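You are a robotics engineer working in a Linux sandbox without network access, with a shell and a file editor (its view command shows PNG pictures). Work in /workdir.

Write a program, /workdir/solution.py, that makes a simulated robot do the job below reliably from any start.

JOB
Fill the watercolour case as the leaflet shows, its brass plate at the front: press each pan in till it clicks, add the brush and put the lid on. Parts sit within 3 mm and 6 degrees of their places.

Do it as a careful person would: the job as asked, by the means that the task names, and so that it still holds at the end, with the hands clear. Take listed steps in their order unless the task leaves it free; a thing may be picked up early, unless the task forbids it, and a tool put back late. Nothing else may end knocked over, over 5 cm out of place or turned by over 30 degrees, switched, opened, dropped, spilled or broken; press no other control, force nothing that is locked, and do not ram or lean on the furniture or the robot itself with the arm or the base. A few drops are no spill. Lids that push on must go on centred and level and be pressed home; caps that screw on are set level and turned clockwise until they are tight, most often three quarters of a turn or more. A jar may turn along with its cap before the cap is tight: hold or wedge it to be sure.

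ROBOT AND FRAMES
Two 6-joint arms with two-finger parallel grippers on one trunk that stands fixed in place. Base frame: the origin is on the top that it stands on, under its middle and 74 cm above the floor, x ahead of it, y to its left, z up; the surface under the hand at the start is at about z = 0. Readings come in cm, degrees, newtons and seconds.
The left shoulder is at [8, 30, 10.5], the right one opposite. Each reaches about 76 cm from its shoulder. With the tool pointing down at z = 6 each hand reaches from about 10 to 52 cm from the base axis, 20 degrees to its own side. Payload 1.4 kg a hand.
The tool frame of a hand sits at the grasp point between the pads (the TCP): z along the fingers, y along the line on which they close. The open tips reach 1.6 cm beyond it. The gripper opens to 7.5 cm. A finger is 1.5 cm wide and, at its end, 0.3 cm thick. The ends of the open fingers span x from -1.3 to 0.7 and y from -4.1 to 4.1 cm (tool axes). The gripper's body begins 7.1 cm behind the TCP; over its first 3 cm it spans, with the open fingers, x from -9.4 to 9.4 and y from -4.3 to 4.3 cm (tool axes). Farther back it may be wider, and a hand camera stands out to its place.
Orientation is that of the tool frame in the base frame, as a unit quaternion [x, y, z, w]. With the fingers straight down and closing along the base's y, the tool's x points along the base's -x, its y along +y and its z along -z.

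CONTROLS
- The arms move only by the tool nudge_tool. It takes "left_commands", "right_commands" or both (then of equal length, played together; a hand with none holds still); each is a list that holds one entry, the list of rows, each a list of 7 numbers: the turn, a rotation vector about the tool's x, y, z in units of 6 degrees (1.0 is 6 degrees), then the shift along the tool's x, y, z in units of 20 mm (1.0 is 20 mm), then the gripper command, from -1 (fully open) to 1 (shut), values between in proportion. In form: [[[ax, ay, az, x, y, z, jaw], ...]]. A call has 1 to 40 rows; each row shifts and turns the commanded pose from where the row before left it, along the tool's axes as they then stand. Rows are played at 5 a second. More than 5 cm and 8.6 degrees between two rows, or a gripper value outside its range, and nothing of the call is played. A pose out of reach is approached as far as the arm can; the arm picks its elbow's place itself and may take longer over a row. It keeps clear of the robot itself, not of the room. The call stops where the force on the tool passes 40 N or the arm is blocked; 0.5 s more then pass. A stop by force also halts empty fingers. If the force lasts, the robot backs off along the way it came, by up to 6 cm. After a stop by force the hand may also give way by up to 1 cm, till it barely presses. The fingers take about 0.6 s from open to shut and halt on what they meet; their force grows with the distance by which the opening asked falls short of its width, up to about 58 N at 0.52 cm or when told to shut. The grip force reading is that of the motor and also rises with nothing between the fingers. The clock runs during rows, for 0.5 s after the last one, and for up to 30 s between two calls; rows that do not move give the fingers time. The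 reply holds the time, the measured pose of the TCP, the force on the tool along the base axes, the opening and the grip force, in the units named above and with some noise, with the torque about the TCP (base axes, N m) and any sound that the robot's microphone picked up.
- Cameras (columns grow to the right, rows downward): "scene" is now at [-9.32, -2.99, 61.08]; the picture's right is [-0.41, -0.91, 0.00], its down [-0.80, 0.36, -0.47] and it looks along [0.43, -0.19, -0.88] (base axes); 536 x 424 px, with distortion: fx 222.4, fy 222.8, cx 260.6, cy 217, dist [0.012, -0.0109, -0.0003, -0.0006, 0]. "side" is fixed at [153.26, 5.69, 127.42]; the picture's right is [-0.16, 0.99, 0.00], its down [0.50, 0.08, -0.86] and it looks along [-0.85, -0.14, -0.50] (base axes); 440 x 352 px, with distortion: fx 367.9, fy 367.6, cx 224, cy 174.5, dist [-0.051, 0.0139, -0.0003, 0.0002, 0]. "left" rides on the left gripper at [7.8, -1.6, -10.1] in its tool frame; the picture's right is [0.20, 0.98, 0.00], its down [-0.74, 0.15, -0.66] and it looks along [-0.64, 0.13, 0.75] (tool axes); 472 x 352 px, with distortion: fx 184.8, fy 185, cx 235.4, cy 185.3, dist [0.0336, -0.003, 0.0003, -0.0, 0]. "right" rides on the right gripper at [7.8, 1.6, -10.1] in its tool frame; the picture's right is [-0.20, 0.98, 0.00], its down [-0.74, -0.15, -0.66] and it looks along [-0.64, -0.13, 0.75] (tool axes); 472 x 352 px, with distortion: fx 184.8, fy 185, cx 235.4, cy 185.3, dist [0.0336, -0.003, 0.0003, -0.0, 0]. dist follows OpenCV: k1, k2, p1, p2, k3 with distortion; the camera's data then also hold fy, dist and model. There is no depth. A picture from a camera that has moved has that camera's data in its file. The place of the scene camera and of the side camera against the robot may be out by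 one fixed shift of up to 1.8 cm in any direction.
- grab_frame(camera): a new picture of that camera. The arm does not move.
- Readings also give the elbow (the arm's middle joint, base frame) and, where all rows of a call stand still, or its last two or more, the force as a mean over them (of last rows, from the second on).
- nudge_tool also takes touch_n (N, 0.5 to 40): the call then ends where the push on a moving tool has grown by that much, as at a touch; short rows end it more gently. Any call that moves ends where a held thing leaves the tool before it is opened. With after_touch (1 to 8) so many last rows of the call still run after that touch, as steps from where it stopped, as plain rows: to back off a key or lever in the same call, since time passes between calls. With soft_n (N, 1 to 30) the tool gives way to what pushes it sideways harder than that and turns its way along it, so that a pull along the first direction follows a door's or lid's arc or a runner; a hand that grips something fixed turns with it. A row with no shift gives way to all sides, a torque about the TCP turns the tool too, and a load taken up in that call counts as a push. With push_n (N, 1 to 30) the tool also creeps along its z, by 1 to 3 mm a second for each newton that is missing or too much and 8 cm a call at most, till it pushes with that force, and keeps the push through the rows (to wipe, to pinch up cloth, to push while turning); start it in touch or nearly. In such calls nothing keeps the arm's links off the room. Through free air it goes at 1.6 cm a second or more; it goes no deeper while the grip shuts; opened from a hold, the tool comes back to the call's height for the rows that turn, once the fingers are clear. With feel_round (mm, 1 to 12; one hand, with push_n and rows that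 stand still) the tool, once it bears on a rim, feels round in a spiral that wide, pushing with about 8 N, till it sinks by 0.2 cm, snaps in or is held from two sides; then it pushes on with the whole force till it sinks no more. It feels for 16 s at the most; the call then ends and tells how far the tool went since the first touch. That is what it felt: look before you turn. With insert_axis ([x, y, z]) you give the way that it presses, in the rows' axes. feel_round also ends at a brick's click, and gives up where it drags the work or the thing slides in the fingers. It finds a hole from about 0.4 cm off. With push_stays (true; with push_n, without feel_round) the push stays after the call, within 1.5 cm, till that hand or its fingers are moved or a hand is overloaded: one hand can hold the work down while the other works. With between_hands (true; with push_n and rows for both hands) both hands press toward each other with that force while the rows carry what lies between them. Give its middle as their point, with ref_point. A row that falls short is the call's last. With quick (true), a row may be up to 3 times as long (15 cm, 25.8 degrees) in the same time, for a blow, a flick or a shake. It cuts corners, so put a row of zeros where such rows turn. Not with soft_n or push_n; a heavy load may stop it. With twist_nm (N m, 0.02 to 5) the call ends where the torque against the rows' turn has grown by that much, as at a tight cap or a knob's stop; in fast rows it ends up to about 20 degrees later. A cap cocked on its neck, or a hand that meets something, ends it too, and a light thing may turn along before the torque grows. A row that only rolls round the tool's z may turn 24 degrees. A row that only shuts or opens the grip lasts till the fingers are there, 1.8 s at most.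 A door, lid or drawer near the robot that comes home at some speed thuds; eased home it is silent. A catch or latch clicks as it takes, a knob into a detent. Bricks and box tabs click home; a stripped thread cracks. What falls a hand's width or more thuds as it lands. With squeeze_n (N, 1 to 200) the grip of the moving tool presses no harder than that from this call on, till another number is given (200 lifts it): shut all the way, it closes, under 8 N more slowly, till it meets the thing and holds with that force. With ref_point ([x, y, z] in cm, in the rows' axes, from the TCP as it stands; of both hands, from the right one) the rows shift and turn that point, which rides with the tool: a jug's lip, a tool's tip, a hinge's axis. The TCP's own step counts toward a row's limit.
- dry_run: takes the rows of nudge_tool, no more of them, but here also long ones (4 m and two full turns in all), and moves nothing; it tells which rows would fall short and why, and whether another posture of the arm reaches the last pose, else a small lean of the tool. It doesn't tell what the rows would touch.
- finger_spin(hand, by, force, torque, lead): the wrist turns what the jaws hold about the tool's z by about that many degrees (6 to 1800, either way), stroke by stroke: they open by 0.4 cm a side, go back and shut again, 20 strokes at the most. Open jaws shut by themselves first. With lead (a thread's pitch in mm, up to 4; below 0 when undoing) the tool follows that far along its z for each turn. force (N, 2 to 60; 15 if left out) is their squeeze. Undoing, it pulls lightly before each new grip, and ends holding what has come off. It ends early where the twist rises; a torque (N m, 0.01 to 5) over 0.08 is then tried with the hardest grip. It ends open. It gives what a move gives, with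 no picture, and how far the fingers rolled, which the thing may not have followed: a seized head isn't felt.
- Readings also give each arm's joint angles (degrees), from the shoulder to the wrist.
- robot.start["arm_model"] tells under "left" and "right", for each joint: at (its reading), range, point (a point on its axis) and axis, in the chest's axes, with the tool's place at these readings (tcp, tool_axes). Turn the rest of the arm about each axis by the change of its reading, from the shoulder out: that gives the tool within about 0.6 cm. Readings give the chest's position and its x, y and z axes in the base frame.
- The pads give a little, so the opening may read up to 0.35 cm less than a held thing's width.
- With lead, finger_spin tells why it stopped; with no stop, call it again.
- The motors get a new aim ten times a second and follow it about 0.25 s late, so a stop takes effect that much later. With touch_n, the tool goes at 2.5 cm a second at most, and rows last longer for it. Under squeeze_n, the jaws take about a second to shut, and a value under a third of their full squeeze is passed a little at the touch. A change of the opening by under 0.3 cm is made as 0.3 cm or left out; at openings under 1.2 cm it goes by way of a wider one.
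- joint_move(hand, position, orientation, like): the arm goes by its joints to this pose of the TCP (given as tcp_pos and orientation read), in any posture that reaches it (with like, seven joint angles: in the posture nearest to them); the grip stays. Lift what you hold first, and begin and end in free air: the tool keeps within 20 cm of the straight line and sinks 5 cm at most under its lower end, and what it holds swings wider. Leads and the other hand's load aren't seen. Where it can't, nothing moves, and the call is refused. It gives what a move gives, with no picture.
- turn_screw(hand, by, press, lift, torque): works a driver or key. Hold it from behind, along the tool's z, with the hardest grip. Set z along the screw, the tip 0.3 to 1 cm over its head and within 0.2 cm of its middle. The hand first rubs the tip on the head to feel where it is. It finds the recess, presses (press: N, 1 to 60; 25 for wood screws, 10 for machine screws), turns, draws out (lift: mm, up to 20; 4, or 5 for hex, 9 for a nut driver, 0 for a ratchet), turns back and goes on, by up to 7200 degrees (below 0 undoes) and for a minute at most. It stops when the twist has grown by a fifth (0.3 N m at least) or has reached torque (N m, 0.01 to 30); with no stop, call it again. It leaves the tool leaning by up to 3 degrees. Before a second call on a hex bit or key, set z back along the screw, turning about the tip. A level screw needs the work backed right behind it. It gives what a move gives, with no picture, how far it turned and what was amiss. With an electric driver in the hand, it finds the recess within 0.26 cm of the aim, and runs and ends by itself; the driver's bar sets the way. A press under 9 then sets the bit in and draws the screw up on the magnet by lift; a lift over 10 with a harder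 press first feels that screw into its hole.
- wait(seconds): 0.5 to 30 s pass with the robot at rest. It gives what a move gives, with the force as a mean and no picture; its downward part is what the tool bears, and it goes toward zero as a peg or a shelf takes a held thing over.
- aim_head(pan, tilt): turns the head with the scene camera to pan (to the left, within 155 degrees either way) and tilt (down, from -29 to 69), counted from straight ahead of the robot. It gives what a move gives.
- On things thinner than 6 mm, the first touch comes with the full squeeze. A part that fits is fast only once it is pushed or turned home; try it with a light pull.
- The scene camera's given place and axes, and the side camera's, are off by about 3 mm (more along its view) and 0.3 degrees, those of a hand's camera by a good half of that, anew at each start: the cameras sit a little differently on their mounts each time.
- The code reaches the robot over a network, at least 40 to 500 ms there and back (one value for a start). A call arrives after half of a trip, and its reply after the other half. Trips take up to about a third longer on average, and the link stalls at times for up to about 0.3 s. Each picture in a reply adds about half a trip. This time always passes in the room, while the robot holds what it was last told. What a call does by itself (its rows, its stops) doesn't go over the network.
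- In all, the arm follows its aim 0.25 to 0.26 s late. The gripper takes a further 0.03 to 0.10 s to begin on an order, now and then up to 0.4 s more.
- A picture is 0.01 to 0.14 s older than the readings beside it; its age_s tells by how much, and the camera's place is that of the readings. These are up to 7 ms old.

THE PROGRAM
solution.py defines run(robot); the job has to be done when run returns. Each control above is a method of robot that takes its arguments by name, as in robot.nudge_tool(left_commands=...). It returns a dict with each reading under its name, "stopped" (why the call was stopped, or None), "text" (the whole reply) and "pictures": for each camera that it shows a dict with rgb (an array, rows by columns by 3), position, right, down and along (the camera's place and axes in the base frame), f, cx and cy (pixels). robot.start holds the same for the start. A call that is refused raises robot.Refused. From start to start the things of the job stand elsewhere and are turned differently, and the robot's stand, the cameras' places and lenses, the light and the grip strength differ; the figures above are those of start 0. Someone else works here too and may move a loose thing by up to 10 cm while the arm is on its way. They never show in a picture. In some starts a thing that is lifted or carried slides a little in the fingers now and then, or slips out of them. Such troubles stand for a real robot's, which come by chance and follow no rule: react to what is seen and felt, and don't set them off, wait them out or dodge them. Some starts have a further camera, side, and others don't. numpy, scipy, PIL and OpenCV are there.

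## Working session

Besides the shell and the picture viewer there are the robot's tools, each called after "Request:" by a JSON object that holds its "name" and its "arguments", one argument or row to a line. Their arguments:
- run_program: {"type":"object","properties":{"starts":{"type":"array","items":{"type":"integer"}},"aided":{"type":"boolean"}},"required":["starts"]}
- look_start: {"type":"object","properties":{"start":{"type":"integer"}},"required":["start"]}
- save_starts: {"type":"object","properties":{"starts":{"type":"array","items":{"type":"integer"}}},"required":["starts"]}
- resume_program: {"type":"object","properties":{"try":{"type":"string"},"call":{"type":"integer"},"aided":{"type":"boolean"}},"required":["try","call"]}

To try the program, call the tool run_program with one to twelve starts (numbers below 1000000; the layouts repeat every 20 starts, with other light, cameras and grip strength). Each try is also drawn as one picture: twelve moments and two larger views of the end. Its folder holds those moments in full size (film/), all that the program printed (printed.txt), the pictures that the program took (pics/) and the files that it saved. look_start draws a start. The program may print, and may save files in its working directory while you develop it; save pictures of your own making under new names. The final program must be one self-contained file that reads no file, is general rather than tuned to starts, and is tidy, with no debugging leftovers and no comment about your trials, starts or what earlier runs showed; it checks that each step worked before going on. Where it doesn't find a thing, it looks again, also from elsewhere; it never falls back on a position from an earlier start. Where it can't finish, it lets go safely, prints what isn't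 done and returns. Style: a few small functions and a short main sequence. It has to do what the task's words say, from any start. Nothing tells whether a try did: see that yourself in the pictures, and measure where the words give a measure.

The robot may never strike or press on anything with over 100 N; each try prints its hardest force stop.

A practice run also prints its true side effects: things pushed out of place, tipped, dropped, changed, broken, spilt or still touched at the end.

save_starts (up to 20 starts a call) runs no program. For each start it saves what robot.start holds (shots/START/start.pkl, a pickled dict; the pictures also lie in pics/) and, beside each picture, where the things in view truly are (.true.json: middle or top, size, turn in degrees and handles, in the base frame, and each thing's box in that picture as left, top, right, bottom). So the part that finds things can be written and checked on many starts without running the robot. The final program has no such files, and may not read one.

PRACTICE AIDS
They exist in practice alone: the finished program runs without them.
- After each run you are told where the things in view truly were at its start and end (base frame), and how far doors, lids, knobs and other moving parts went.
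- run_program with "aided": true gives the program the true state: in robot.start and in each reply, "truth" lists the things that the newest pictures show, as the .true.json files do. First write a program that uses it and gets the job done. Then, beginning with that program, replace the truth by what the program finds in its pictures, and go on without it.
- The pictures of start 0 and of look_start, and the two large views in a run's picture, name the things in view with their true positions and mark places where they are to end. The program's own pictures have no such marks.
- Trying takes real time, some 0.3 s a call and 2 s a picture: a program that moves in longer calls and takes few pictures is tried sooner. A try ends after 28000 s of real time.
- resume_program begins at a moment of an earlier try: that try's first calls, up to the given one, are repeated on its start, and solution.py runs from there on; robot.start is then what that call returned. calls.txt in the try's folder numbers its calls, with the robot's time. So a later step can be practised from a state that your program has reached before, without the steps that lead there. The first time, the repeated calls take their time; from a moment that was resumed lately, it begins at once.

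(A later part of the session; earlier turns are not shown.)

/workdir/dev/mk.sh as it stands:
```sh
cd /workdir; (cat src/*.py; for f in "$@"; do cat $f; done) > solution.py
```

Request:
{"name": "run_program", "arguments": {
  "starts": [120,262,217],
  "aided": true
}}

```text
start 120: the program ran to its end; ended at 1648 s after 935 calls; force stops 0; side effects: none; picture: runs/036_start120/film.png
truly, at the start (base frame, cm): watercolour case middle [27.8, -17.2, 1.9], turned -4.0 degrees; round watercolour brush middle [34.2, -57.7, 2.2], turned -75.0 degrees; clear case lid middle [30.9, -45.4, 2.7], turned 15.0 degrees; teal watercolour pan middle [25.8, 21.2, 1.9], turned -89.0 degrees; red watercolour pan middle [25.8, 15.2, 1.9], turned -89.0 degrees; black watercolour pan middle [25.9, 9.2, 1.9], turned -89.0 degrees; yellow watercolour pan middle [26.0, 3.2, 1.9], turned -89.0 degrees; brown watercolour pan middle [34.3, 21.3, 1.9], turned -89.0 degrees; blue watercolour pan middle [35.8, 15.6, 1.9], turned -112.0 degrees; white watercolour pan middle [34.4, 9.3, 1.9], turned -89.0 degrees; purple watercolour pan middle [34.5, 3.3, 1.9], turned -89.0 degrees; orange watercolour pan middle [42.8, 21.4, 1.9], turned -89.0 degrees; grey watercolour pan middle [42.8, 15.4, 1.9], turned -89.0 degrees; green watercolour pan middle [42.9, 9.4, 1.9], turned -89.0 degrees; pink watercolour pan middle [43.0, 3.4, 1.9], turned -89.0 degrees; paint pan board middle [34.4, 12.3, 0.5], turned -89.0 degrees
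truly, at the end (base frame, cm): watercolour case middle [29.2, -17.5, 1.9], turned -93.0 degrees; round watercolour brush middle [29.4, -17.6, 2.7], turned 177.0 degrees; clear case lid middle [29.4, -17.6, 5.0], turned 87.0 degrees; teal watercolour pan middle [25.8, -11.7, 2.2], turned -93.0 degrees; red watercolour pan middle [33.0, -19.6, 2.2], turned -93.0 degrees; black watercolour pan middle [25.1, -26.8, 2.2], turned -93.0 degrees; yellow watercolour pan middle [33.4, -12.0, 2.2], turned -93.0 degrees; brown watercolour pan middle [25.4, -19.3, 2.2], turned -93.0 degrees; blue watercolour pan middle [25.9, -7.9, 2.2], turned -93.0 degrees; white watercolour pan middle [33.5, -8.2, 2.2], turned -93.0 degrees; purple watercolour pan middle [32.7, -27.2, 2.2], turned -92.0 degrees; orange watercolour pan middle [33.2, -15.8, 2.2], turned -93.0 degrees; grey watercolour pan middle [25.2, -23.1, 2.2], turned -92.0 degrees; green watercolour pan middle [25.6, -15.5, 2.2], turned -93.0 degrees; pink watercolour pan middle [32.8, -23.4, 2.2], turned -93.0 degrees; lid rest board middle [31.6, -48.1, 1.1], turned -75.0 degrees
Mishap: injected.
Mishap: the white pan could not be brought within reach.
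Mishap: the white pan could not be brought within reach.
Mishap: the white pan could not be brought within reach.
Mishap: the white pan could not be brought within reach.
Mishap: the white pan could not be brought within reach.
Mishap: the white pan could not be brought within reach.
Mishap: the white pan could not be brought within reach.
Done: the pans are clicked in, the brush is in and the lid is on.

start 262: the program ran to its end; ended at 917 s after 593 calls; force stops 0; side effects: none; picture: runs/036_start262/film.png
truly, at the start (base frame, cm): watercolour case middle [35.0, -15.5, 1.9], turned -92.0 degrees; round watercolour brush middle [32.1, -54.5, 2.2], turned -97.0 degrees; clear case lid middle [33.8, -41.9, 2.7], turned -7.0 degrees; teal watercolour pan middle [24.8, 24.2, 1.9], turned -88.0 degrees; red watercolour pan middle [25.1, 18.2, 1.9], turned -88.0 degrees; black watercolour pan middle [26.7, 12.2, 1.9], turned 154.0 degrees; yellow watercolour pan middle [27.6, 6.7, 1.9], turned 86.0 degrees; brown watercolour pan middle [33.3, 24.5, 1.9], turned -88.0 degrees; blue watercolour pan middle [33.6, 18.5, 1.9], turned -88.0 degrees; white watercolour pan middle [33.8, 12.5, 1.9], turned -88.0 degrees; purple watercolour pan middle [34.1, 6.5, 1.9], turned -88.0 degrees; orange watercolour pan middle [41.8, 24.9, 1.9], turned -88.0 degrees; grey watercolour pan middle [42.1, 18.9, 1.9], turned -88.0 degrees; green watercolour pan middle [42.3, 12.9, 1.9], turned -88.0 degrees; pink watercolour pan middle [42.6, 6.9, 1.9], turned -88.0 degrees; paint pan board middle [33.7, 15.5, 0.5], turned -88.0 degrees
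truly, at the end (base frame, cm): watercolour case middle [35.1, -15.5, 1.9], turned -92.0 degrees; round watercolour brush middle [35.2, -15.5, 2.7], turned 177.0 degrees; clear case lid middle [35.2, -15.6, 5.0], turned 88.0 degrees; teal watercolour pan middle [31.6, -9.6, 2.2], turned -93.0 degrees; red watercolour pan middle [38.9, -17.6, 2.2], turned -93.0 degrees; black watercolour pan middle [30.9, -24.8, 2.2], turned 88.0 degrees; yellow watercolour pan middle [39.2, -10.0, 2.2], turned 87.0 degrees; brown watercolour pan middle [31.3, -17.2, 2.2], turned -92.0 degrees; blue watercolour pan middle [31.7, -5.8, 2.2], turned -92.0 degrees; white watercolour pan middle [39.3, -6.2, 2.2], turned -92.0 degrees; purple watercolour pan middle [38.5, -25.1, 2.2], turned -93.0 degrees; orange watercolour pan middle [39.0, -13.8, 2.2], turned -92.0 degrees; grey watercolour pan middle [31.1, -21.0, 2.2], turned -93.0 degrees; green watercolour pan middle [31.4, -13.4, 2.2], turned -93.0 degrees; pink watercolour pan middle [38.7, -21.3, 2.2], turned -92.0 degrees; lid rest board middle [33.4, -44.7, 1.1], turned -97.0 degrees
Mishap: injected.
Done: the pans are clicked in, the brush is in and the lid is on.

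start 217: the program ran to its end; ended at 883 s after 486 calls; force stops 0; side effects: none; picture: runs/036_start217/film.png
truly, at the start (base frame, cm): watercolour case middle [29.4, -26.9, 1.9], turned 178.0 degrees; round watercolour brush middle [31.0, -62.7, 2.2], turned -101.0 degrees; clear case lid middle [33.5, -50.3, 2.7], turned -11.0 degrees; teal watercolour pan middle [25.6, 13.1, 1.9], turned -90.0 degrees; red watercolour pan middle [25.7, 7.1, 1.9], turned -90.0 degrees; black watercolour pan middle [25.7, 1.1, 1.9], turned -90.0 degrees; yellow watercolour pan middle [26.9, -6.0, 1.9], turned 51.0 degrees; brown watercolour pan middle [34.1, 13.1, 1.9], turned -90.0 degrees; blue watercolour pan middle [34.2, 7.1, 1.9], turned -90.0 degrees; white watercolour pan middle [34.2, 1.1, 1.9], turned -90.0 degrees; purple watercolour pan middle [35.6, -4.6, 1.9], turned 94.0 degrees; orange watercolour pan middle [40.8, 14.5, 1.9], turned -96.0 degrees; grey watercolour pan middle [42.7, 7.2, 1.9], turned -90.0 degrees; green watercolour pan middle [42.7, 1.2, 1.9], turned -90.0 degrees; pink watercolour pan middle [42.7, -4.8, 1.9], turned -90.0 degrees; paint pan board middle [34.2, 4.1, 0.5], turned -90.0 degrees
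truly, at the end (base frame, cm): watercolour case middle [28.7, -24.0, 1.9], turned -89.0 degrees; round watercolour brush middle [28.8, -24.1, 2.7], turned -179.0 degrees; clear case lid middle [28.9, -24.0, 5.0], turned 91.0 degrees; teal watercolour pan middle [24.9, -18.3, 2.2], turned -89.0 degrees; red watercolour pan middle [32.6, -25.8, 2.2], turned -89.0 degrees; black watercolour pan middle [25.1, -33.5, 2.2], turned -90.0 degrees; yellow watercolour pan middle [32.5, -18.2, 2.2], turned 91.0 degrees; brown watercolour pan middle [25.0, -25.9, 2.2], turned -90.0 degrees; blue watercolour pan middle [24.9, -14.5, 2.2], turned -89.0 degrees; white watercolour pan middle [32.5, -14.4, 2.2], turned -90.0 degrees; purple watercolour pan middle [32.7, -33.4, 2.2], turned 90.0 degrees; orange watercolour pan middle [32.6, -22.0, 2.2], turned -89.0 degrees; grey watercolour pan middle [25.0, -29.7, 2.2], turned -89.0 degrees; green watercolour pan middle [25.0, -22.1, 2.2], turned -90.0 degrees; pink watercolour pan middle [32.6, -29.6, 2.2], turned -89.0 degrees; lid rest board middle [32.9, -53.1, 1.1], turned -101.0 degrees
Mishap: injected.
Mishap: the green pan is not where it was.
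Done: the pans are clicked in, the brush is in and the lid is on.
```

```bash
cd /workdir; sh dev/mk.sh dev/hook.py; cat runs/0[23]*/printed.txt | grep -v "^Done" | sed 's/the [a-z]* pan/the X pan/g' | cut -c1-110 | sort | uniq -c | sort -rn | head -30
```

```text
     68 Mishap: injected drop.
     58 Mishap: the X pan is not where it was.
     37 Mishap: the X pan did not click.
     17 Mishap: the X pan was not found.
     16 Mishap: the fingers did not close on it.
     16 Mishap: the X pan could not be brought within reach.
     15 Mishap: the lid is not home.
     14 Mishap: the X pan is out of reach.
      9 Not done: the X pan, the X pan, the X pan, the X pan, the X pan, the X pan, the X pan, the X pan, the X pan, t
      8 Mishap: the right hand did not get to its place.
      6 Mishap: the case is not where it was.
      3 Mishap: injected.
      2 Not done: the lid, because the lid is not home.
      2 Not done: the X pan, the brush, the lid, because the fingers did not close on it.
      2 Not done: the X pan, the X pan, the X pan, the X pan, the X pan, the X pan, the X pan, the X pan, the brush, t
      2 Mishap: stopped in row 6 (right hand): the held thing left the tool; the commanded pose is now the measured on
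      2 Mishap: stopped in row 5 (right hand): the held thing left the tool; the commanded pose is now the measured on
      1 Not done: the X pan, the X pan, the X pan, the X pan, the X pan, the X pan, the X pan, the brush, the lid, bec
      1 Mishap: the right hand fell short.
      1 Mishap: the case was moved.
      1 Mishap: stopped in row 4 (right hand): the held thing left the tool; the commanded pose is now the measured on
      1 Mishap: stopped in row 4 (right hand): the force on the tool passed its limit at 40 N (the readings are from a
      1 Mishap: stopped in row 3 (right hand): the held thing left the tool; the commanded pose is now the measured on
      1 Mishap: stopped in row 3 (right hand): the force on the tool passed its limit at 40 N (the readings are from a
      1 Mishap: stopped in row 3 (right hand): the arm was blocked; the commanded pose is now the measured one.
      1 Mishap: stopped in row 3 (left hand): the force on the tool passed its limit at 40 N (the readings are from af
      1 Mishap: stopped in row 26 (left hand): the held thing left the tool; the commanded pose is now the measured on
      1 Mishap: stopped in row 24 (right hand): the held thing left the tool; the commanded pose is now the measured o
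      1 Mishap: stopped in row 11 (right hand): the held thing left the tool; the commanded pose is now the measured o
      1 Mishap: stopped in row 10 (left hand): the held thing left the tool; the commanded pose is now the measured on
```

Request:
{"name": "run_program", "arguments": {
  "starts": [260,261,263,264,265,266,267,268,269,270,271,272],
  "aided": true
}}

```text
start 260: the program ran to its end; ended at 1117 s after 559 calls; force stops 0; side effects: none; picture: runs/037_start260/film.png
truly, at the start (base frame, cm): watercolour case middle [27.8, -17.2, 1.9], turned -4.0 degrees; round watercolour brush middle [34.2, -57.7, 2.2], turned -75.0 degrees; clear case lid middle [30.9, -45.4, 2.7], turned 15.0 degrees; teal watercolour pan middle [25.8, 21.2, 1.9], turned -89.0 degrees; red watercolour pan middle [25.8, 15.2, 1.9], turned -89.0 degrees; black watercolour pan middle [25.9, 9.2, 1.9], turned -89.0 degrees; yellow watercolour pan middle [26.0, 3.2, 1.9], turned -89.0 degrees; brown watercolour pan middle [34.3, 21.3, 1.9], turned -89.0 degrees; blue watercolour pan middle [35.8, 15.6, 1.9], turned -112.0 degrees; white watercolour pan middle [34.4, 9.3, 1.9], turned -89.0 degrees; purple watercolour pan middle [34.5, 3.3, 1.9], turned -89.0 degrees; orange watercolour pan middle [42.8, 21.4, 1.9], turned -89.0 degrees; grey watercolour pan middle [42.8, 15.4, 1.9], turned -89.0 degrees; green watercolour pan middle [42.9, 9.4, 1.9], turned -89.0 degrees; pink watercolour pan middle [43.0, 3.4, 1.9], turned -89.0 degrees; paint pan board middle [34.4, 12.3, 0.5], turned -89.0 degrees
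truly, at the end (base frame, cm): watercolour case middle [27.7, -17.9, 1.9], turned -91.0 degrees; round watercolour brush middle [27.8, -18.0, 2.7], turned 179.0 degrees; clear case lid middle [27.8, -18.0, 5.0], turned 89.0 degrees; teal watercolour pan middle [24.1, -12.2, 2.2], turned -91.0 degrees; red watercolour pan middle [31.6, -19.9, 2.2], turned -91.0 degrees; black watercolour pan middle [23.9, -27.4, 2.2], turned -91.0 degrees; yellow watercolour pan middle [31.7, -12.3, 2.2], turned -91.0 degrees; brown watercolour pan middle [24.0, -19.8, 2.2], turned -91.0 degrees; blue watercolour pan middle [24.1, -8.4, 2.2], turned -91.0 degrees; white watercolour pan middle [31.7, -8.5, 2.2], turned -91.0 degrees; purple watercolour pan middle [31.5, -27.5, 2.2], turned -91.0 degrees; orange watercolour pan middle [31.6, -16.1, 2.2], turned -91.0 degrees; grey watercolour pan middle [23.9, -23.6, 2.2], turned -91.0 degrees; green watercolour pan middle [24.0, -16.0, 2.2], turned -91.0 degrees; pink watercolour pan middle [31.5, -23.7, 2.2], turned -91.0 degrees; lid rest board middle [31.6, -48.1, 1.1], turned -75.0 degrees
Mishap: the teal pan is not where it was.
Mishap: stopped in row 4 (left hand): the held thing left the tool; the commanded pose is now the measured one.
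Done: the pans are clicked in, the brush is in and the lid is on.

start 261: the program ran to its end; ended at 787 s after 488 calls; force stops 0; side effects: none; picture: runs/037_start261/film.png
truly, at the start (base frame, cm): watercolour case middle [26.1, -25.3, 1.9], turned 168.0 degrees; round watercolour brush middle [25.0, -68.2, 2.2], turned -96.0 degrees; clear case lid middle [26.2, -55.6, 2.7], turned -6.0 degrees; teal watercolour pan middle [21.7, 15.9, 1.9], turned -94.0 degrees; red watercolour pan middle [21.3, 10.0, 1.9], turned -94.0 degrees; black watercolour pan middle [20.9, 4.0, 1.9], turned -94.0 degrees; yellow watercolour pan middle [22.0, -1.2, 1.9], turned -118.0 degrees; brown watercolour pan middle [31.6, 15.5, 1.9], turned 21.0 degrees; blue watercolour pan middle [29.8, 9.4, 1.9], turned -94.0 degrees; white watercolour pan middle [29.3, 3.4, 1.9], turned -94.0 degrees; purple watercolour pan middle [28.9, -2.6, 1.9], turned -94.0 degrees; orange watercolour pan middle [38.6, 14.8, 1.9], turned -94.0 degrees; grey watercolour pan middle [37.6, 7.5, 1.9], turned 96.0 degrees; green watercolour pan middle [37.8, 2.8, 1.9], turned -94.0 degrees; pink watercolour pan middle [37.4, -3.2, 1.9], turned -94.0 degrees; watercolour case leaflet middle [56.5, -24.9, 13.3], turned -89.0 degrees
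truly, at the end (base frame, cm): watercolour case middle [28.7, -24.5, 1.9], turned -89.0 degrees; round watercolour brush middle [28.8, -24.5, 2.7], turned -179.0 degrees; clear case lid middle [28.9, -24.6, 5.0], turned 91.0 degrees; teal watercolour pan middle [24.9, -18.8, 2.2], turned -90.0 degrees; red watercolour pan middle [32.6, -26.3, 2.2], turned -90.0 degrees; black watercolour pan middle [25.1, -34.0, 2.2], turned -90.0 degrees; yellow watercolour pan middle [32.5, -18.7, 2.2], turned -89.0 degrees; brown watercolour pan middle [25.0, -26.4, 2.2], turned 91.0 degrees; blue watercolour pan middle [24.9, -15.0, 2.2], turned -90.0 degrees; white watercolour pan middle [32.5, -14.9, 2.2], turned -89.0 degrees; purple watercolour pan middle [32.7, -33.9, 2.2], turned -90.0 degrees; orange watercolour pan middle [32.6, -22.5, 2.2], turned -89.0 degrees; grey watercolour pan middle [25.1, -30.2, 2.2], turned 91.0 degrees; green watercolour pan middle [25.0, -22.6, 2.2], turned -89.0 degrees; pink watercolour pan middle [32.7, -30.1, 2.2], turned -89.0 degrees; lid rest board middle [26.0, -58.4, 1.1], turned -96.0 degrees
Done: the pans are clicked in, the brush is in and the lid is on.

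start 263: the program ran to its end; ended at 752 s after 484 calls; force stops 0; side effects: none; picture: runs/037_start263/film.png
truly, at the start (base frame, cm): watercolour case middle [36.3, -19.5, 1.9], turned -99.0 degrees; round watercolour brush middle [33.4, -60.5, 2.2], turned -82.0 degrees; clear case lid middle [31.8, -48.0, 2.7], turned 8.0 degrees; teal watercolour pan middle [27.0, 17.5, 1.9], turned -90.0 degrees; red watercolour pan middle [27.0, 11.5, 1.9], turned -90.0 degrees; black watercolour pan middle [27.0, 5.5, 1.9], turned -90.0 degrees; yellow watercolour pan middle [27.0, -0.5, 1.9], turned -90.0 degrees; brown watercolour pan middle [35.5, 17.5, 1.9], turned -90.0 degrees; blue watercolour pan middle [35.5, 11.5, 1.9], turned -90.0 degrees; white watercolour pan middle [35.5, 5.5, 1.9], turned -90.0 degrees; purple watercolour pan middle [35.5, -0.5, 1.9], turned -90.0 degrees; orange watercolour pan middle [44.0, 17.5, 1.9], turned -90.0 degrees; grey watercolour pan middle [44.0, 11.5, 1.9], turned -90.0 degrees; green watercolour pan middle [44.0, 5.5, 1.9], turned -90.0 degrees; pink watercolour pan middle [42.6, -1.1, 1.9], turned -91.0 degrees; watercolour case leaflet middle [61.6, -20.8, 13.3], turned -88.0 degrees
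truly, at the end (base frame, cm): watercolour case middle [36.3, -19.5, 1.9], turned -99.0 degrees; round watercolour brush middle [36.4, -19.4, 2.7], turned 171.0 degrees; clear case lid middle [36.5, -19.6, 5.0], turned 81.0 degrees; teal watercolour pan middle [33.5, -13.3, 2.2], turned -99.0 degrees; red watercolour pan middle [39.9, -21.9, 2.2], turned -99.0 degrees; black watercolour pan middle [31.2, -28.3, 2.2], turned -99.0 degrees; yellow watercolour pan middle [41.0, -14.4, 2.2], turned -99.0 degrees; brown watercolour pan middle [32.4, -20.8, 2.2], turned -98.0 degrees; blue watercolour pan middle [34.1, -9.5, 2.2], turned -99.0 degrees; white watercolour pan middle [41.6, -10.7, 2.2], turned -99.0 degrees; purple watercolour pan middle [38.7, -29.5, 2.2], turned -98.0 degrees; orange watercolour pan middle [40.4, -18.2, 2.2], turned -98.0 degrees; grey watercolour pan middle [31.8, -24.6, 2.2], turned -99.0 degrees; green watercolour pan middle [32.9, -17.0, 2.2], turned -99.0 degrees; pink watercolour pan middle [39.3, -25.7, 2.2], turned -99.0 degrees; lid rest board middle [32.1, -50.7, 1.1], turned -82.0 degrees
Done: the pans are clicked in, the brush is in and the lid is on.

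start 264: the program ran to its end; ended at 724 s after 508 calls; force stops 0; side effects: none; picture: runs/037_start264/film.png
truly, at the start (base frame, cm): watercolour case middle [28.8, -16.5, 1.9], turned -87.0 degrees; round watercolour brush middle [32.8, -57.2, 2.2], turned -87.0 degrees; clear case lid middle [32.1, -44.6, 2.7], turned 3.0 degrees; teal watercolour pan middle [26.0, 22.1, 1.9], turned -51.0 degrees; red watercolour pan middle [25.5, 15.6, 1.9], turned 105.0 degrees; black watercolour pan middle [25.4, 8.4, 1.9], turned -85.0 degrees; yellow watercolour pan middle [25.9, 2.4, 1.9], turned -85.0 degrees; brown watercolour pan middle [32.9, 21.0, 1.9], turned -85.0 degrees; blue watercolour pan middle [33.4, 15.0, 1.9], turned -85.0 degrees; white watercolour pan middle [33.9, 9.0, 1.9], turned -85.0 degrees; purple watercolour pan middle [35.7, 2.9, 1.9], turned 13.0 degrees; orange watercolour pan middle [41.4, 21.7, 1.9], turned -85.0 degrees; grey watercolour pan middle [41.9, 15.7, 1.9], turned -85.0 degrees; green watercolour pan middle [42.3, 9.7, 1.9], turned -85.0 degrees; pink watercolour pan middle [42.8, 3.7, 1.9], turned -85.0 degrees; paint pan board middle [33.6, 12.0, 0.5], turned -85.0 degrees
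truly, at the end (base frame, cm): watercolour case middle [28.8, -16.5, 1.9], turned -87.0 degrees; round watercolour brush middle [28.9, -16.5, 2.7], turned -177.0 degrees; clear case lid middle [29.0, -16.6, 5.0], turned 93.0 degrees; teal watercolour pan middle [24.8, -11.0, 2.2], turned -87.0 degrees; red watercolour pan middle [32.8, -18.2, 2.2], turned 93.0 degrees; black watercolour pan middle [25.6, -26.2, 2.2], turned -87.0 degrees; yellow watercolour pan middle [32.4, -10.6, 2.2], turned -87.0 degrees; brown watercolour pan middle [25.2, -18.6, 2.2], turned -87.0 degrees; blue watercolour pan middle [24.6, -7.2, 2.2], turned -87.0 degrees; white watercolour pan middle [32.2, -6.8, 2.2], turned -87.0 degrees; purple watercolour pan middle [33.2, -25.8, 2.2], turned 93.0 degrees; orange watercolour pan middle [32.6, -14.4, 2.2], turned -87.0 degrees; grey watercolour pan middle [25.4, -22.4, 2.2], turned -87.0 degrees; green watercolour pan middle [25.0, -14.8, 2.2], turned -87.0 degrees; pink watercolour pan middle [33.0, -22.0, 2.2], turned -87.0 degrees; lid rest board middle [32.3, -47.4, 1.1], turned -87.0 degrees
Done: the pans are clicked in, the brush is in and the lid is on.

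start 265: the program ran to its end; ended at 745 s after 506 calls; force stops 0; side effects: none; picture: runs/037_start265/film.png
truly, at the start (base frame, cm): watercolour case middle [29.6, -19.4, 1.9], turned 169.0 degrees; round watercolour brush middle [28.1, -61.5, 2.2], turned -95.0 degrees; clear case lid middle [29.2, -48.9, 2.7], turned -5.0 degrees; teal watercolour pan middle [21.9, 19.6, 1.9], turned -92.0 degrees; red watercolour pan middle [21.7, 13.6, 1.9], turned -92.0 degrees; black watercolour pan middle [21.5, 7.6, 1.9], turned -92.0 degrees; yellow watercolour pan middle [21.3, 1.6, 1.9], turned -92.0 degrees; brown watercolour pan middle [30.4, 19.3, 1.9], turned -92.0 degrees; blue watercolour pan middle [30.2, 13.3, 1.9], turned -92.0 degrees; white watercolour pan middle [30.0, 7.3, 1.9], turned -92.0 degrees; purple watercolour pan middle [29.8, 1.3, 1.9], turned -92.0 degrees; orange watercolour pan middle [40.4, 19.8, 1.9], turned -3.0 degrees; grey watercolour pan middle [38.7, 13.0, 1.9], turned -92.0 degrees; green watercolour pan middle [38.5, 7.0, 1.9], turned -92.0 degrees; pink watercolour pan middle [38.3, 1.0, 1.9], turned -92.0 degrees; watercolour case leaflet middle [57.1, -20.3, 13.3], turned -90.0 degrees
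truly, at the end (base frame, cm): watercolour case middle [28.5, -19.5, 1.9], turned -90.0 degrees; round watercolour brush middle [28.6, -19.4, 2.7], turned 180.0 degrees; clear case lid middle [28.6, -19.6, 5.0], turned 90.0 degrees; teal watercolour pan middle [24.7, -13.8, 2.2], turned -91.0 degrees; red watercolour pan middle [32.3, -21.4, 2.2], turned -90.0 degrees; black watercolour pan middle [24.7, -29.0, 2.2], turned -90.0 degrees; yellow watercolour pan middle [32.3, -13.8, 2.2], turned -90.0 degrees; brown watercolour pan middle [24.7, -21.4, 2.2], turned -90.0 degrees; blue watercolour pan middle [24.8, -10.0, 2.2], turned -90.0 degrees; white watercolour pan middle [32.4, -10.0, 2.2], turned -90.0 degrees; purple watercolour pan middle [32.3, -29.0, 2.2], turned -90.0 degrees; orange watercolour pan middle [32.3, -17.6, 2.2], turned -90.0 degrees; grey watercolour pan middle [24.7, -25.2, 2.2], turned -90.0 degrees; green watercolour pan middle [24.7, -17.6, 2.2], turned -90.0 degrees; pink watercolour pan middle [32.3, -25.2, 2.2], turned -90.0 degrees; lid rest board middle [29.0, -51.7, 1.1], turned -95.0 degrees
Done: the pans are clicked in, the brush is in and the lid is on.

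start 266: the program ran to its end; ended at 668 s after 456 calls; force stops 0; side effects: none; picture: runs/037_start266/film.png
truly, at the start (base frame, cm): watercolour case middle [30.0, -18.3, 1.9], turned -90.0 degrees; round watercolour brush middle [25.5, -56.0, 2.2], turned -95.0 degrees; clear case lid middle [26.7, -43.4, 2.7], turned -5.0 degrees; teal watercolour pan middle [21.4, 19.5, 1.9], turned -91.0 degrees; red watercolour pan middle [21.2, 13.5, 1.9], turned -91.0 degrees; black watercolour pan middle [21.1, 7.5, 1.9], turned -91.0 degrees; yellow watercolour pan middle [20.9, 1.5, 1.9], turned -91.0 degrees; brown watercolour pan middle [28.9, 20.2, 1.9], turned 0.0 degrees; blue watercolour pan middle [29.7, 13.3, 1.9], turned -91.0 degrees; white watercolour pan middle [29.6, 7.3, 1.9], turned -91.0 degrees; purple watercolour pan middle [29.4, 1.3, 1.9], turned -91.0 degrees; orange watercolour pan middle [38.4, 19.1, 1.9], turned -91.0 degrees; grey watercolour pan middle [39.4, 12.4, 1.9], turned 98.0 degrees; green watercolour pan middle [38.1, 7.1, 1.9], turned -91.0 degrees; pink watercolour pan middle [37.9, 1.1, 1.9], turned -91.0 degrees; watercolour case leaflet middle [56.9, -15.6, 13.3], turned -90.0 degrees
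truly, at the end (base frame, cm): watercolour case middle [30.0, -18.3, 1.9], turned -90.0 degrees; round watercolour brush middle [30.1, -18.3, 2.7], turned -180.0 degrees; clear case lid middle [30.2, -18.4, 5.0], turned 90.0 degrees; teal watercolour pan middle [26.3, -12.6, 2.2], turned -90.0 degrees; red watercolour pan middle [33.9, -20.2, 2.2], turned -90.0 degrees; black watercolour pan middle [26.3, -27.8, 2.2], turned -90.0 degrees; yellow watercolour pan middle [33.9, -12.6, 2.2], turned -90.0 degrees; brown watercolour pan middle [26.3, -20.2, 2.2], turned -90.0 degrees; blue watercolour pan middle [26.3, -8.8, 2.2], turned -89.0 degrees; white watercolour pan middle [33.9, -8.8, 2.2], turned -90.0 degrees; purple watercolour pan middle [33.9, -27.8, 2.2], turned -90.0 degrees; orange watercolour pan middle [33.9, -16.4, 2.2], turned -90.0 degrees; grey watercolour pan middle [26.3, -24.0, 2.2], turned 90.0 degrees; green watercolour pan middle [26.3, -16.4, 2.2], turned -90.0 degrees; pink watercolour pan middle [33.9, -24.0, 2.2], turned -90.0 degrees; lid rest board middle [26.5, -46.1, 1.1], turned -95.0 degrees
Done: the pans are clicked in, the brush is in and the lid is on.

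start 267: the program ran to its end; ended at 834 s after 540 calls; force stops 0; side effects: none; picture: runs/037_start267/film.png
truly, at the start (base frame, cm): watercolour case middle [30.3, -16.6, 1.9], turned -93.0 degrees; round watercolour brush middle [32.7, -57.8, 2.2], turned -77.0 degrees; clear case lid middle [29.9, -45.4, 2.7], turned 13.0 degrees; teal watercolour pan middle [24.9, 20.8, 1.9], turned -85.0 degrees; red watercolour pan middle [25.5, 14.9, 1.9], turned -85.0 degrees; black watercolour pan middle [28.2, 8.4, 1.9], turned 27.0 degrees; yellow watercolour pan middle [26.6, 2.9, 1.9], turned -85.0 degrees; brown watercolour pan middle [34.8, 22.3, 1.9], turned 22.0 degrees; blue watercolour pan middle [34.0, 15.7, 1.9], turned -85.0 degrees; white watercolour pan middle [34.5, 9.7, 1.9], turned -85.0 degrees; purple watercolour pan middle [36.4, 2.1, 1.9], turned 126.0 degrees; orange watercolour pan middle [41.9, 22.4, 1.9], turned -85.0 degrees; grey watercolour pan middle [42.4, 16.5, 1.9], turned -85.0 degrees; green watercolour pan middle [43.0, 10.5, 1.9], turned -85.0 degrees; pink watercolour pan middle [43.5, 4.5, 1.9], turned -85.0 degrees; paint pan board middle [34.2, 12.7, 0.5], turned -85.0 degrees
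truly, at the end (base frame, cm): watercolour case middle [30.3, -16.6, 1.9], turned -93.0 degrees; round watercolour brush middle [30.4, -16.7, 2.7], turned 176.0 degrees; clear case lid middle [30.5, -16.7, 5.0], turned 87.0 degrees; teal watercolour pan middle [27.0, -10.7, 2.2], turned -94.0 degrees; red watercolour pan middle [34.1, -18.8, 2.2], turned -94.0 degrees; black watercolour pan middle [26.0, -25.9, 2.2], turned 86.0 degrees; yellow watercolour pan middle [34.5, -11.2, 2.2], turned -93.0 degrees; brown watercolour pan middle [26.5, -18.3, 2.2], turned -94.0 degrees; blue watercolour pan middle [27.2, -6.9, 2.2], turned -94.0 degrees; white watercolour pan middle [34.8, -7.4, 2.2], turned -94.0 degrees; purple watercolour pan middle [33.6, -26.3, 2.2], turned 86.0 degrees; orange watercolour pan middle [34.3, -15.0, 2.2], turned -93.0 degrees; grey watercolour pan middle [26.3, -22.1, 2.2], turned -94.0 degrees; green watercolour pan middle [26.7, -14.5, 2.2], turned -93.0 degrees; pink watercolour pan middle [33.9, -22.5, 2.2], turned -94.0 degrees; lid rest board middle [30.5, -48.1, 1.1], turned -77.0 degrees
Done: the pans are clicked in, the brush is in and the lid is on.

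start 268: the program ran to its end; ended at 789 s after 519 calls; force stops 0; side effects: none; picture: runs/037_start268/film.png
truly, at the start (base frame, cm): watercolour case middle [32.6, -23.0, 1.9], turned -90.0 degrees; round watercolour brush middle [33.6, -66.1, 2.2], turned -85.0 degrees; clear case lid middle [32.4, -53.5, 2.7], turned 5.0 degrees; teal watercolour pan middle [25.8, 14.5, 1.9], turned -88.0 degrees; red watercolour pan middle [27.9, 8.9, 1.9], turned 54.0 degrees; black watercolour pan middle [26.1, 2.5, 1.9], turned -88.0 degrees; yellow watercolour pan middle [26.3, -3.5, 1.9], turned -88.0 degrees; brown watercolour pan middle [34.3, 14.7, 1.9], turned -88.0 degrees; blue watercolour pan middle [34.4, 8.7, 1.9], turned -88.0 degrees; white watercolour pan middle [35.7, 3.0, 1.9], turned -90.0 degrees; purple watercolour pan middle [34.8, -3.3, 1.9], turned -88.0 degrees; orange watercolour pan middle [42.8, 15.0, 1.9], turned -88.0 degrees; grey watercolour pan middle [42.9, 9.0, 1.9], turned -88.0 degrees; green watercolour pan middle [43.1, 3.0, 1.9], turned -88.0 degrees; pink watercolour pan middle [43.3, -3.0, 1.9], turned -88.0 degrees; watercolour case leaflet middle [60.5, -28.1, 13.3], turned -91.0 degrees
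truly, at the end (base frame, cm): watercolour case middle [32.6, -23.0, 1.9], turned -90.0 degrees; round watercolour brush middle [32.6, -23.0, 2.7], turned -179.0 degrees; clear case lid middle [32.7, -23.1, 5.0], turned 90.0 degrees; teal watercolour pan middle [28.8, -17.4, 2.2], turned -90.0 degrees; red watercolour pan middle [36.4, -24.9, 2.2], turned 90.0 degrees; black watercolour pan middle [28.9, -32.6, 2.2], turned -90.0 degrees; yellow watercolour pan middle [36.4, -17.3, 2.2], turned -90.0 degrees; brown watercolour pan middle [28.8, -25.0, 2.2], turned -90.0 degrees; blue watercolour pan middle [28.8, -13.6, 2.2], turned -90.0 degrees; white watercolour pan middle [36.4, -13.5, 2.2], turned -90.0 degrees; purple watercolour pan middle [36.5, -32.5, 2.2], turned -90.0 degrees; orange watercolour pan middle [36.4, -21.1, 2.2], turned -90.0 degrees; grey watercolour pan middle [28.9, -28.8, 2.2], turned -90.0 degrees; green watercolour pan middle [28.8, -21.2, 2.2], turned -90.0 degrees; pink watercolour pan middle [36.5, -28.7, 2.2], turned -90.0 degrees; lid rest board middle [32.7, -56.3, 1.1], turned -85.0 degrees
Done: the pans are clicked in, the brush is in and the lid is on.

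start 269: the program ran to its end; ended at 686 s after 455 calls; force stops 0; side effects: none; picture: runs/037_start269/film.png
truly, at the start (base frame, cm): watercolour case middle [29.1, -19.9, 1.9], turned -98.0 degrees; round watercolour brush middle [23.2, -59.6, 2.2], turned -102.0 degrees; clear case lid middle [25.1, -48.6, 2.7], turned -10.0 degrees; teal watercolour pan middle [22.0, 17.5, 1.9], turned -90.0 degrees; red watercolour pan middle [22.0, 11.5, 1.9], turned -90.0 degrees; black watercolour pan middle [22.0, 5.5, 1.9], turned -90.0 degrees; yellow watercolour pan middle [23.3, -0.9, 1.9], turned -10.0 degrees; brown watercolour pan middle [30.5, 17.5, 1.9], turned -90.0 degrees; blue watercolour pan middle [30.5, 11.5, 1.9], turned -90.0 degrees; white watercolour pan middle [31.3, 5.6, 1.9], turned 39.0 degrees; purple watercolour pan middle [30.5, -0.5, 1.9], turned -90.0 degrees; orange watercolour pan middle [39.0, 17.5, 1.9], turned -90.0 degrees; grey watercolour pan middle [39.0, 11.5, 1.9], turned -90.0 degrees; green watercolour pan middle [39.0, 5.5, 1.9], turned -90.0 degrees; pink watercolour pan middle [40.2, -1.9, 1.9], turned -29.0 degrees; watercolour case leaflet middle [55.9, -19.4, 13.3], turned -90.0 degrees
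truly, at the end (base frame, cm): watercolour case middle [29.2, -19.9, 1.9], turned -98.0 degrees; round watercolour brush middle [29.2, -19.9, 2.7], turned 172.0 degrees; clear case lid middle [29.3, -20.0, 5.0], turned 82.0 degrees; teal watercolour pan middle [26.2, -13.8, 2.2], turned -98.0 degrees; red watercolour pan middle [32.7, -22.3, 2.2], turned -98.0 degrees; black watercolour pan middle [24.2, -28.8, 2.2], turned -98.0 degrees; yellow watercolour pan middle [33.8, -14.8, 2.2], turned -99.0 degrees; brown watercolour pan middle [25.2, -21.3, 2.2], turned -97.0 degrees; blue watercolour pan middle [26.8, -10.0, 2.2], turned -98.0 degrees; white watercolour pan middle [34.3, -11.1, 2.2], turned 82.0 degrees; purple watercolour pan middle [31.7, -29.9, 2.2], turned -98.0 degrees; orange watercolour pan middle [33.3, -18.6, 2.2], turned -98.0 degrees; grey watercolour pan middle [24.7, -25.1, 2.2], turned -98.0 degrees; green watercolour pan middle [25.7, -17.5, 2.2], turned -98.0 degrees; pink watercolour pan middle [32.2, -26.1, 2.2], turned -98.0 degrees; lid rest board middle [25.1, -50.0, 1.1], turned -102.0 degrees
Done: the pans are clicked in, the brush is in and the lid is on.

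start 270: the program ran to its end; ended at 908 s after 539 calls; force stops 0; side effects: none; picture: runs/037_start270/film.png
truly, at the start (base frame, cm): watercolour case middle [31.8, -16.6, 1.9], turned -94.0 degrees; round watercolour brush middle [30.8, -55.2, 2.2], turned -91.0 degrees; clear case lid middle [30.9, -42.5, 2.7], turned -1.0 degrees; teal watercolour pan middle [25.9, 23.9, 1.9], turned -89.0 degrees; red watercolour pan middle [26.0, 17.9, 1.9], turned -89.0 degrees; black watercolour pan middle [26.1, 11.9, 1.9], turned -89.0 degrees; yellow watercolour pan middle [26.3, 5.9, 1.9], turned -89.0 degrees; brown watercolour pan middle [34.3, 24.1, 1.9], turned -89.0 degrees; blue watercolour pan middle [34.5, 18.1, 1.9], turned -89.0 degrees; white watercolour pan middle [34.6, 12.1, 1.9], turned -89.0 degrees; purple watercolour pan middle [34.8, 6.1, 1.9], turned -89.0 degrees; orange watercolour pan middle [42.8, 24.3, 1.9], turned -89.0 degrees; grey watercolour pan middle [43.0, 18.3, 1.9], turned -89.0 degrees; green watercolour pan middle [43.1, 12.3, 1.9], turned -89.0 degrees; pink watercolour pan middle [43.3, 6.3, 1.9], turned -89.0 degrees; paint pan board middle [34.6, 15.1, 0.5], turned -89.0 degrees
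truly, at the end (base frame, cm): watercolour case middle [31.8, -16.6, 1.9], turned -94.0 degrees; round watercolour brush middle [31.9, -16.6, 2.7], turned 175.0 degrees; clear case lid middle [31.9, -16.7, 5.0], turned 86.0 degrees; teal watercolour pan middle [28.5, -10.7, 2.2], turned -94.0 degrees; red watercolour pan middle [35.5, -18.8, 2.2], turned -94.0 degrees; black watercolour pan middle [27.4, -25.8, 2.2], turned -94.0 degrees; yellow watercolour pan middle [36.1, -11.2, 2.2], turned -94.0 degrees; brown watercolour pan middle [27.9, -18.2, 2.2], turned -94.0 degrees; blue watercolour pan middle [28.8, -6.9, 2.2], turned -94.0 degrees; white watercolour pan middle [36.4, -7.4, 2.2], turned -94.0 degrees; purple watercolour pan middle [35.0, -26.4, 2.2], turned -94.0 degrees; orange watercolour pan middle [35.8, -15.0, 2.2], turned -94.0 degrees; grey watercolour pan middle [27.7, -22.0, 2.2], turned -95.0 degrees; green watercolour pan middle [28.2, -14.4, 2.2], turned -95.0 degrees; pink watercolour pan middle [35.2, -22.6, 2.2], turned -94.0 degrees; lid rest board middle [30.9, -45.3, 1.1], turned -91.0 degrees
Done: the pans are clicked in, the brush is in and the lid is on.

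start 271: the program ran to its end; ended at 996 s after 551 calls; force stops 0; side effects: none; picture: runs/037_start271/film.png
truly, at the start (base frame, cm): watercolour case middle [30.4, -13.5, 1.9], turned -163.0 degrees; round watercolour brush middle [26.5, -53.9, 2.2], turned -112.0 degrees; clear case lid middle [31.2, -42.2, 2.7], turned -22.0 degrees; teal watercolour pan middle [27.0, 22.5, 1.9], turned -90.0 degrees; red watercolour pan middle [27.0, 16.5, 1.9], turned -90.0 degrees; black watercolour pan middle [27.0, 10.5, 1.9], turned -90.0 degrees; yellow watercolour pan middle [27.0, 4.5, 1.9], turned -90.0 degrees; brown watercolour pan middle [36.9, 23.8, 1.9], turned -97.0 degrees; blue watercolour pan middle [34.7, 16.0, 1.9], turned 44.0 degrees; white watercolour pan middle [35.5, 10.5, 1.9], turned -90.0 degrees; purple watercolour pan middle [35.5, 4.5, 1.9], turned -90.0 degrees; orange watercolour pan middle [44.0, 22.5, 1.9], turned -90.0 degrees; grey watercolour pan middle [44.0, 16.5, 1.9], turned -90.0 degrees; green watercolour pan middle [44.0, 10.5, 1.9], turned -90.0 degrees; pink watercolour pan middle [44.0, 4.5, 1.9], turned -90.0 degrees; paint pan board middle [35.5, 13.5, 0.5], turned -90.0 degrees
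truly, at the end (base frame, cm): watercolour case middle [29.1, -13.6, 1.9], turned -89.0 degrees; round watercolour brush middle [29.2, -13.7, 2.7], turned -179.0 degrees; clear case lid middle [29.1, -13.5, 5.0], turned 91.0 degrees; teal watercolour pan middle [25.3, -8.0, 2.2], turned -89.0 degrees; red watercolour pan middle [33.0, -15.5, 2.2], turned -89.0 degrees; black watercolour pan middle [25.5, -23.2, 2.2], turned -89.0 degrees; yellow watercolour pan middle [32.9, -7.9, 2.2], turned -89.0 degrees; brown watercolour pan middle [25.4, -15.6, 2.2], turned -89.0 degrees; blue watercolour pan middle [25.3, -4.2, 2.2], turned 91.0 degrees; white watercolour pan middle [32.9, -4.1, 2.2], turned -89.0 degrees; purple watercolour pan middle [33.1, -23.1, 2.2], turned -89.0 degrees; orange watercolour pan middle [33.0, -11.7, 2.2], turned -89.0 degrees; grey watercolour pan middle [25.5, -19.4, 2.2], turned -89.0 degrees; green watercolour pan middle [25.4, -11.8, 2.2], turned -89.0 degrees; pink watercolour pan middle [33.1, -19.3, 2.2], turned -90.0 degrees; lid rest board middle [30.1, -44.8, 1.1], turned -112.0 degrees
Mishap: the right hand did not get to its place.
Done: the pans are clicked in, the brush is in and the lid is on.

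start 272: the program ran to its end; ended at 796 s after 485 calls; force stops 0; side effects: none; picture: runs/037_start272/film.png
truly, at the start (base frame, cm): watercolour case middle [28.8, -27.9, 1.9], turned 10.0 degrees; round watercolour brush middle [35.3, -67.1, 2.2], turned -83.0 degrees; clear case lid middle [33.7, -54.6, 2.7], turned 7.0 degrees; teal watercolour pan middle [24.9, 11.3, 1.9], turned -87.0 degrees; red watercolour pan middle [26.8, 5.2, 1.9], turned 25.0 degrees; black watercolour pan middle [25.5, -0.7, 1.9], turned -87.0 degrees; yellow watercolour pan middle [25.9, -6.7, 1.9], turned -87.0 degrees; brown watercolour pan middle [33.4, 11.7, 1.9], turned -87.0 degrees; blue watercolour pan middle [33.7, 5.8, 1.9], turned -87.0 degrees; white watercolour pan middle [34.0, -0.2, 1.9], turned -87.0 degrees; purple watercolour pan middle [34.4, -6.2, 1.9], turned -87.0 degrees; orange watercolour pan middle [42.3, 13.9, 1.9], turned -96.0 degrees; grey watercolour pan middle [42.2, 6.2, 1.9], turned -87.0 degrees; green watercolour pan middle [42.5, 0.2, 1.9], turned -87.0 degrees; pink watercolour pan middle [42.8, -5.8, 1.9], turned -87.0 degrees; watercolour case leaflet middle [61.7, -23.5, 13.3], turned -88.0 degrees
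truly, at the end (base frame, cm): watercolour case middle [32.1, -27.6, 1.9], turned -89.0 degrees; round watercolour brush middle [32.1, -27.5, 2.7], turned -179.0 degrees; clear case lid middle [32.2, -27.7, 5.0], turned 91.0 degrees; teal watercolour pan middle [28.3, -21.9, 2.2], turned -89.0 degrees; red watercolour pan middle [36.0, -29.4, 2.2], turned 91.0 degrees; black watercolour pan middle [28.5, -37.1, 2.2], turned -89.0 degrees; yellow watercolour pan middle [35.9, -21.8, 2.2], turned -89.0 degrees; brown watercolour pan middle [28.4, -29.5, 2.2], turned -89.0 degrees; blue watercolour pan middle [28.2, -18.1, 2.2], turned -89.0 degrees; white watercolour pan middle [35.8, -18.0, 2.2], turned -89.0 degrees; purple watercolour pan middle [36.1, -37.0, 2.2], turned -89.0 degrees; orange watercolour pan middle [35.9, -25.6, 2.2], turned -89.0 degrees; grey watercolour pan middle [28.4, -33.3, 2.2], turned -90.0 degrees; green watercolour pan middle [28.3, -25.7, 2.2], turned -89.0 degrees; pink watercolour pan middle [36.0, -33.2, 2.2], turned -90.0 degrees; lid rest board middle [34.1, -57.4, 1.1], turned -83.0 degrees
Mishap: the right hand fell short.
Done: the pans are clicked in, the brush is in and the lid is on.
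```

```bash
cd /workdir; for s in 271 272; do echo == $s; grep -n -m1 -B22 "TROUBLE" runs/037_start$s/trace.txt | grep -v "# fit" | cut -c1-230; done; echo; grep -n -m1 -A3 -B4 "left the tool" runs/037_start260/trace.txt | cut -c1-200
```

```text
== 271
297-142 t267.7 right n5  p[44.79, 5.52, 5.03] F[-3.7, -3.6, -0.6] g5.79 
298-      # miss [-1.11 -1.06 -1.03]
299-      # look 143 right [44.83 5.67 4.97 | -91.5 t160.1] off [ 0.14  0.04  0.11 -0.09 -0.04 -1.36]
301-144 t269.7 right n3  p[45.08, 5.78, 4.77] F[-0.9, -1.2, 0.8] g5.79 
302-      # miss [-0.71 -0.73 -0.32]
303-      # look 145 right [45.08 5.89 4.68 | -92.3 t160.0] off [ 0.14  0.04  0.11 -0.09 -0.04 -1.36]
305-146 t271.8 right n3  p[45.12, 5.78, 4.79] F[1.2, 0.2, 0.4] g5.79 
306-      # miss [-0.66 -0.68 -0.26]
307-147 t273.2 right n3  p[45.07, 5.8, 4.7] F[-1.5, -1.9, -0.1] g5.79 
308-      # miss [-0.71 -0.66 -0.35]
309-148 t274.3 right n3  p[45.07, 5.81, 4.72] F[-1.1, -0.5, 1.4] g5.79 ["right hand out of reach, approached as far as the arm can: row 1 (row 1: the arm can't take that pose from this posture; short by 0.3 cm and 0.0 degrees)"]
310-      # miss [-0.71 -0.65 -0.33]
311-149 t275.8 right n3  p[45.1, 5.84, 4.74] F[-0.4, -0.4, 0.3] g5.79 
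312-      # miss [-0.68 -0.62 -0.31]
313-150 t277.2 right n3  p[45.09, 5.85, 4.74] F[0.3, -0.3, 1.3] g5.79 
314-      # miss [-0.69 -0.61 -0.31]
315-151 t278.7 right n3  p[45.06, 5.85, 4.74] F[-0.1, -0.9, -0.1] g5.79 
316-      # miss [-0.71 -0.61 -0.31]
317:      # TROUBLE approach_pan the right hand did not get to its place
== 272
390-182 t301.9 right n4  p[34.38, -37.02, 4.37] F[-4.8, -3.2, 0.1] g4.3 
391-    # miss [-0.63 -0.67  0.37]
392-183 t302.9 right n2  p[34.12, -37.02, 4.44] F[0.4, -3.9, 2.6] g4.3 
393-    # miss [-0.52 -0.67  0.62]
394-184 t304.2 right n3  p[34.08, -37.8, 4.14] F[-4.2, 1.3, 5.6] g4.3 
395-    # miss [-0.18 -0.66  0.81]
396-185 t305.5 right n3  p[34.05, -37.72, 3.91] F[-1.5, -0.2, 16.9] g4.3 ['heard: snap']
397-    # miss [ 0.05 -0.04  2.07]
398-186 t306.4 right n1  p[34.03, -37.68, 4.08] F[-1.4, -1.2, 3.8] g4.3 
399-    # miss [-0.02  0.04  0.17]
400-  # truth fit_in purple w ([33.8, -37.5, 2.2], -90.0, 2) rel (array([9.5, 3.8, 2.2]), 0.0, 2)
401-  # < fit_in True
402-187 t307.5 right n1  p[34.05, -37.69, 4.07] F[-0.7, 0.0, 1.3] g5.4 
403-188 t309.4 right n6  p[34.11, -37.7, 8.25] F[0.1, -0.9, -1.8] g5.4 
404-  # miss [ 0.06 -0.01  0.08]
405-# truth add_pan purple w ([33.8, -37.5, 2.2], -90.0, 0) rel (array([9.5, 3.8, 2.2]), 0.0, 0)
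406-# > add_pan 188 teal
407-189 t313.9 right n19  p[26.56, -52.8, 10.68] F[-2.1, 3.4, -2.2] g5.4 
408-  # find_case [29.21 -27.83 0.09 | -90.3 t0.2] q0.71
409-  # > take_pan 190 teal [-0.17 0.00 2.69 | 180.0 t174.0]
410-    # > approach_pan 190 teal [-0.17 0.00 2.69 | 180.0 t174.0]
411-191 t321.9 right n30  p[29.79, 8.42, 8.59] F[-5.3, -8.8, -3.1] g5.8 ['right hand out of reach, approached as far as the arm can: row 26 (row 26: the arm would meet the other arm; short by 3.4 cm and 4.0 degrees)']
412:      # TROUBLE approach_pan the right hand fell short

947-437 t877.3 left n4  p[42.63, 14.99, 3.71] F[-0.1, -0.1, 0.4] g4.41 
948-      # miss [-0.01 -0.04  0.11]
949-438 t879.0 left n1 {'squeeze_n': 50} p[42.67, 14.99, 3.69] F[2.2, -0.9, 3.7] g2.9 
950-    # < take_pan [42.49 15.16 1.07 | 94.2 t0.0]
951:439 t881.5 left n6  p[42.68, 15.08, 7.52] F[0.6, -0.1, -0.5] g0.0 ['stopped in row 4 (left hand): the held thing left the tool; the commanded pose is now the measured one']
952-    # miss [-0.03  0.1  -0.3 ]
953-    # TROUBLE bring_pan_near stopped in row 4 (left hand): the held thing left the tool; the commanded pose is now the measured one
954-    # truth bring_pan_near grey w ([42.5, 15.4, 1.9], -90.0, 0) rel (array([-33.55,  14.22,   1.9 ]), 1.0, 0)
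```

```bash
cd /workdir; sh dev/mk.sh dev/hook.py dev/fault.py
```

```text
(no output)
```

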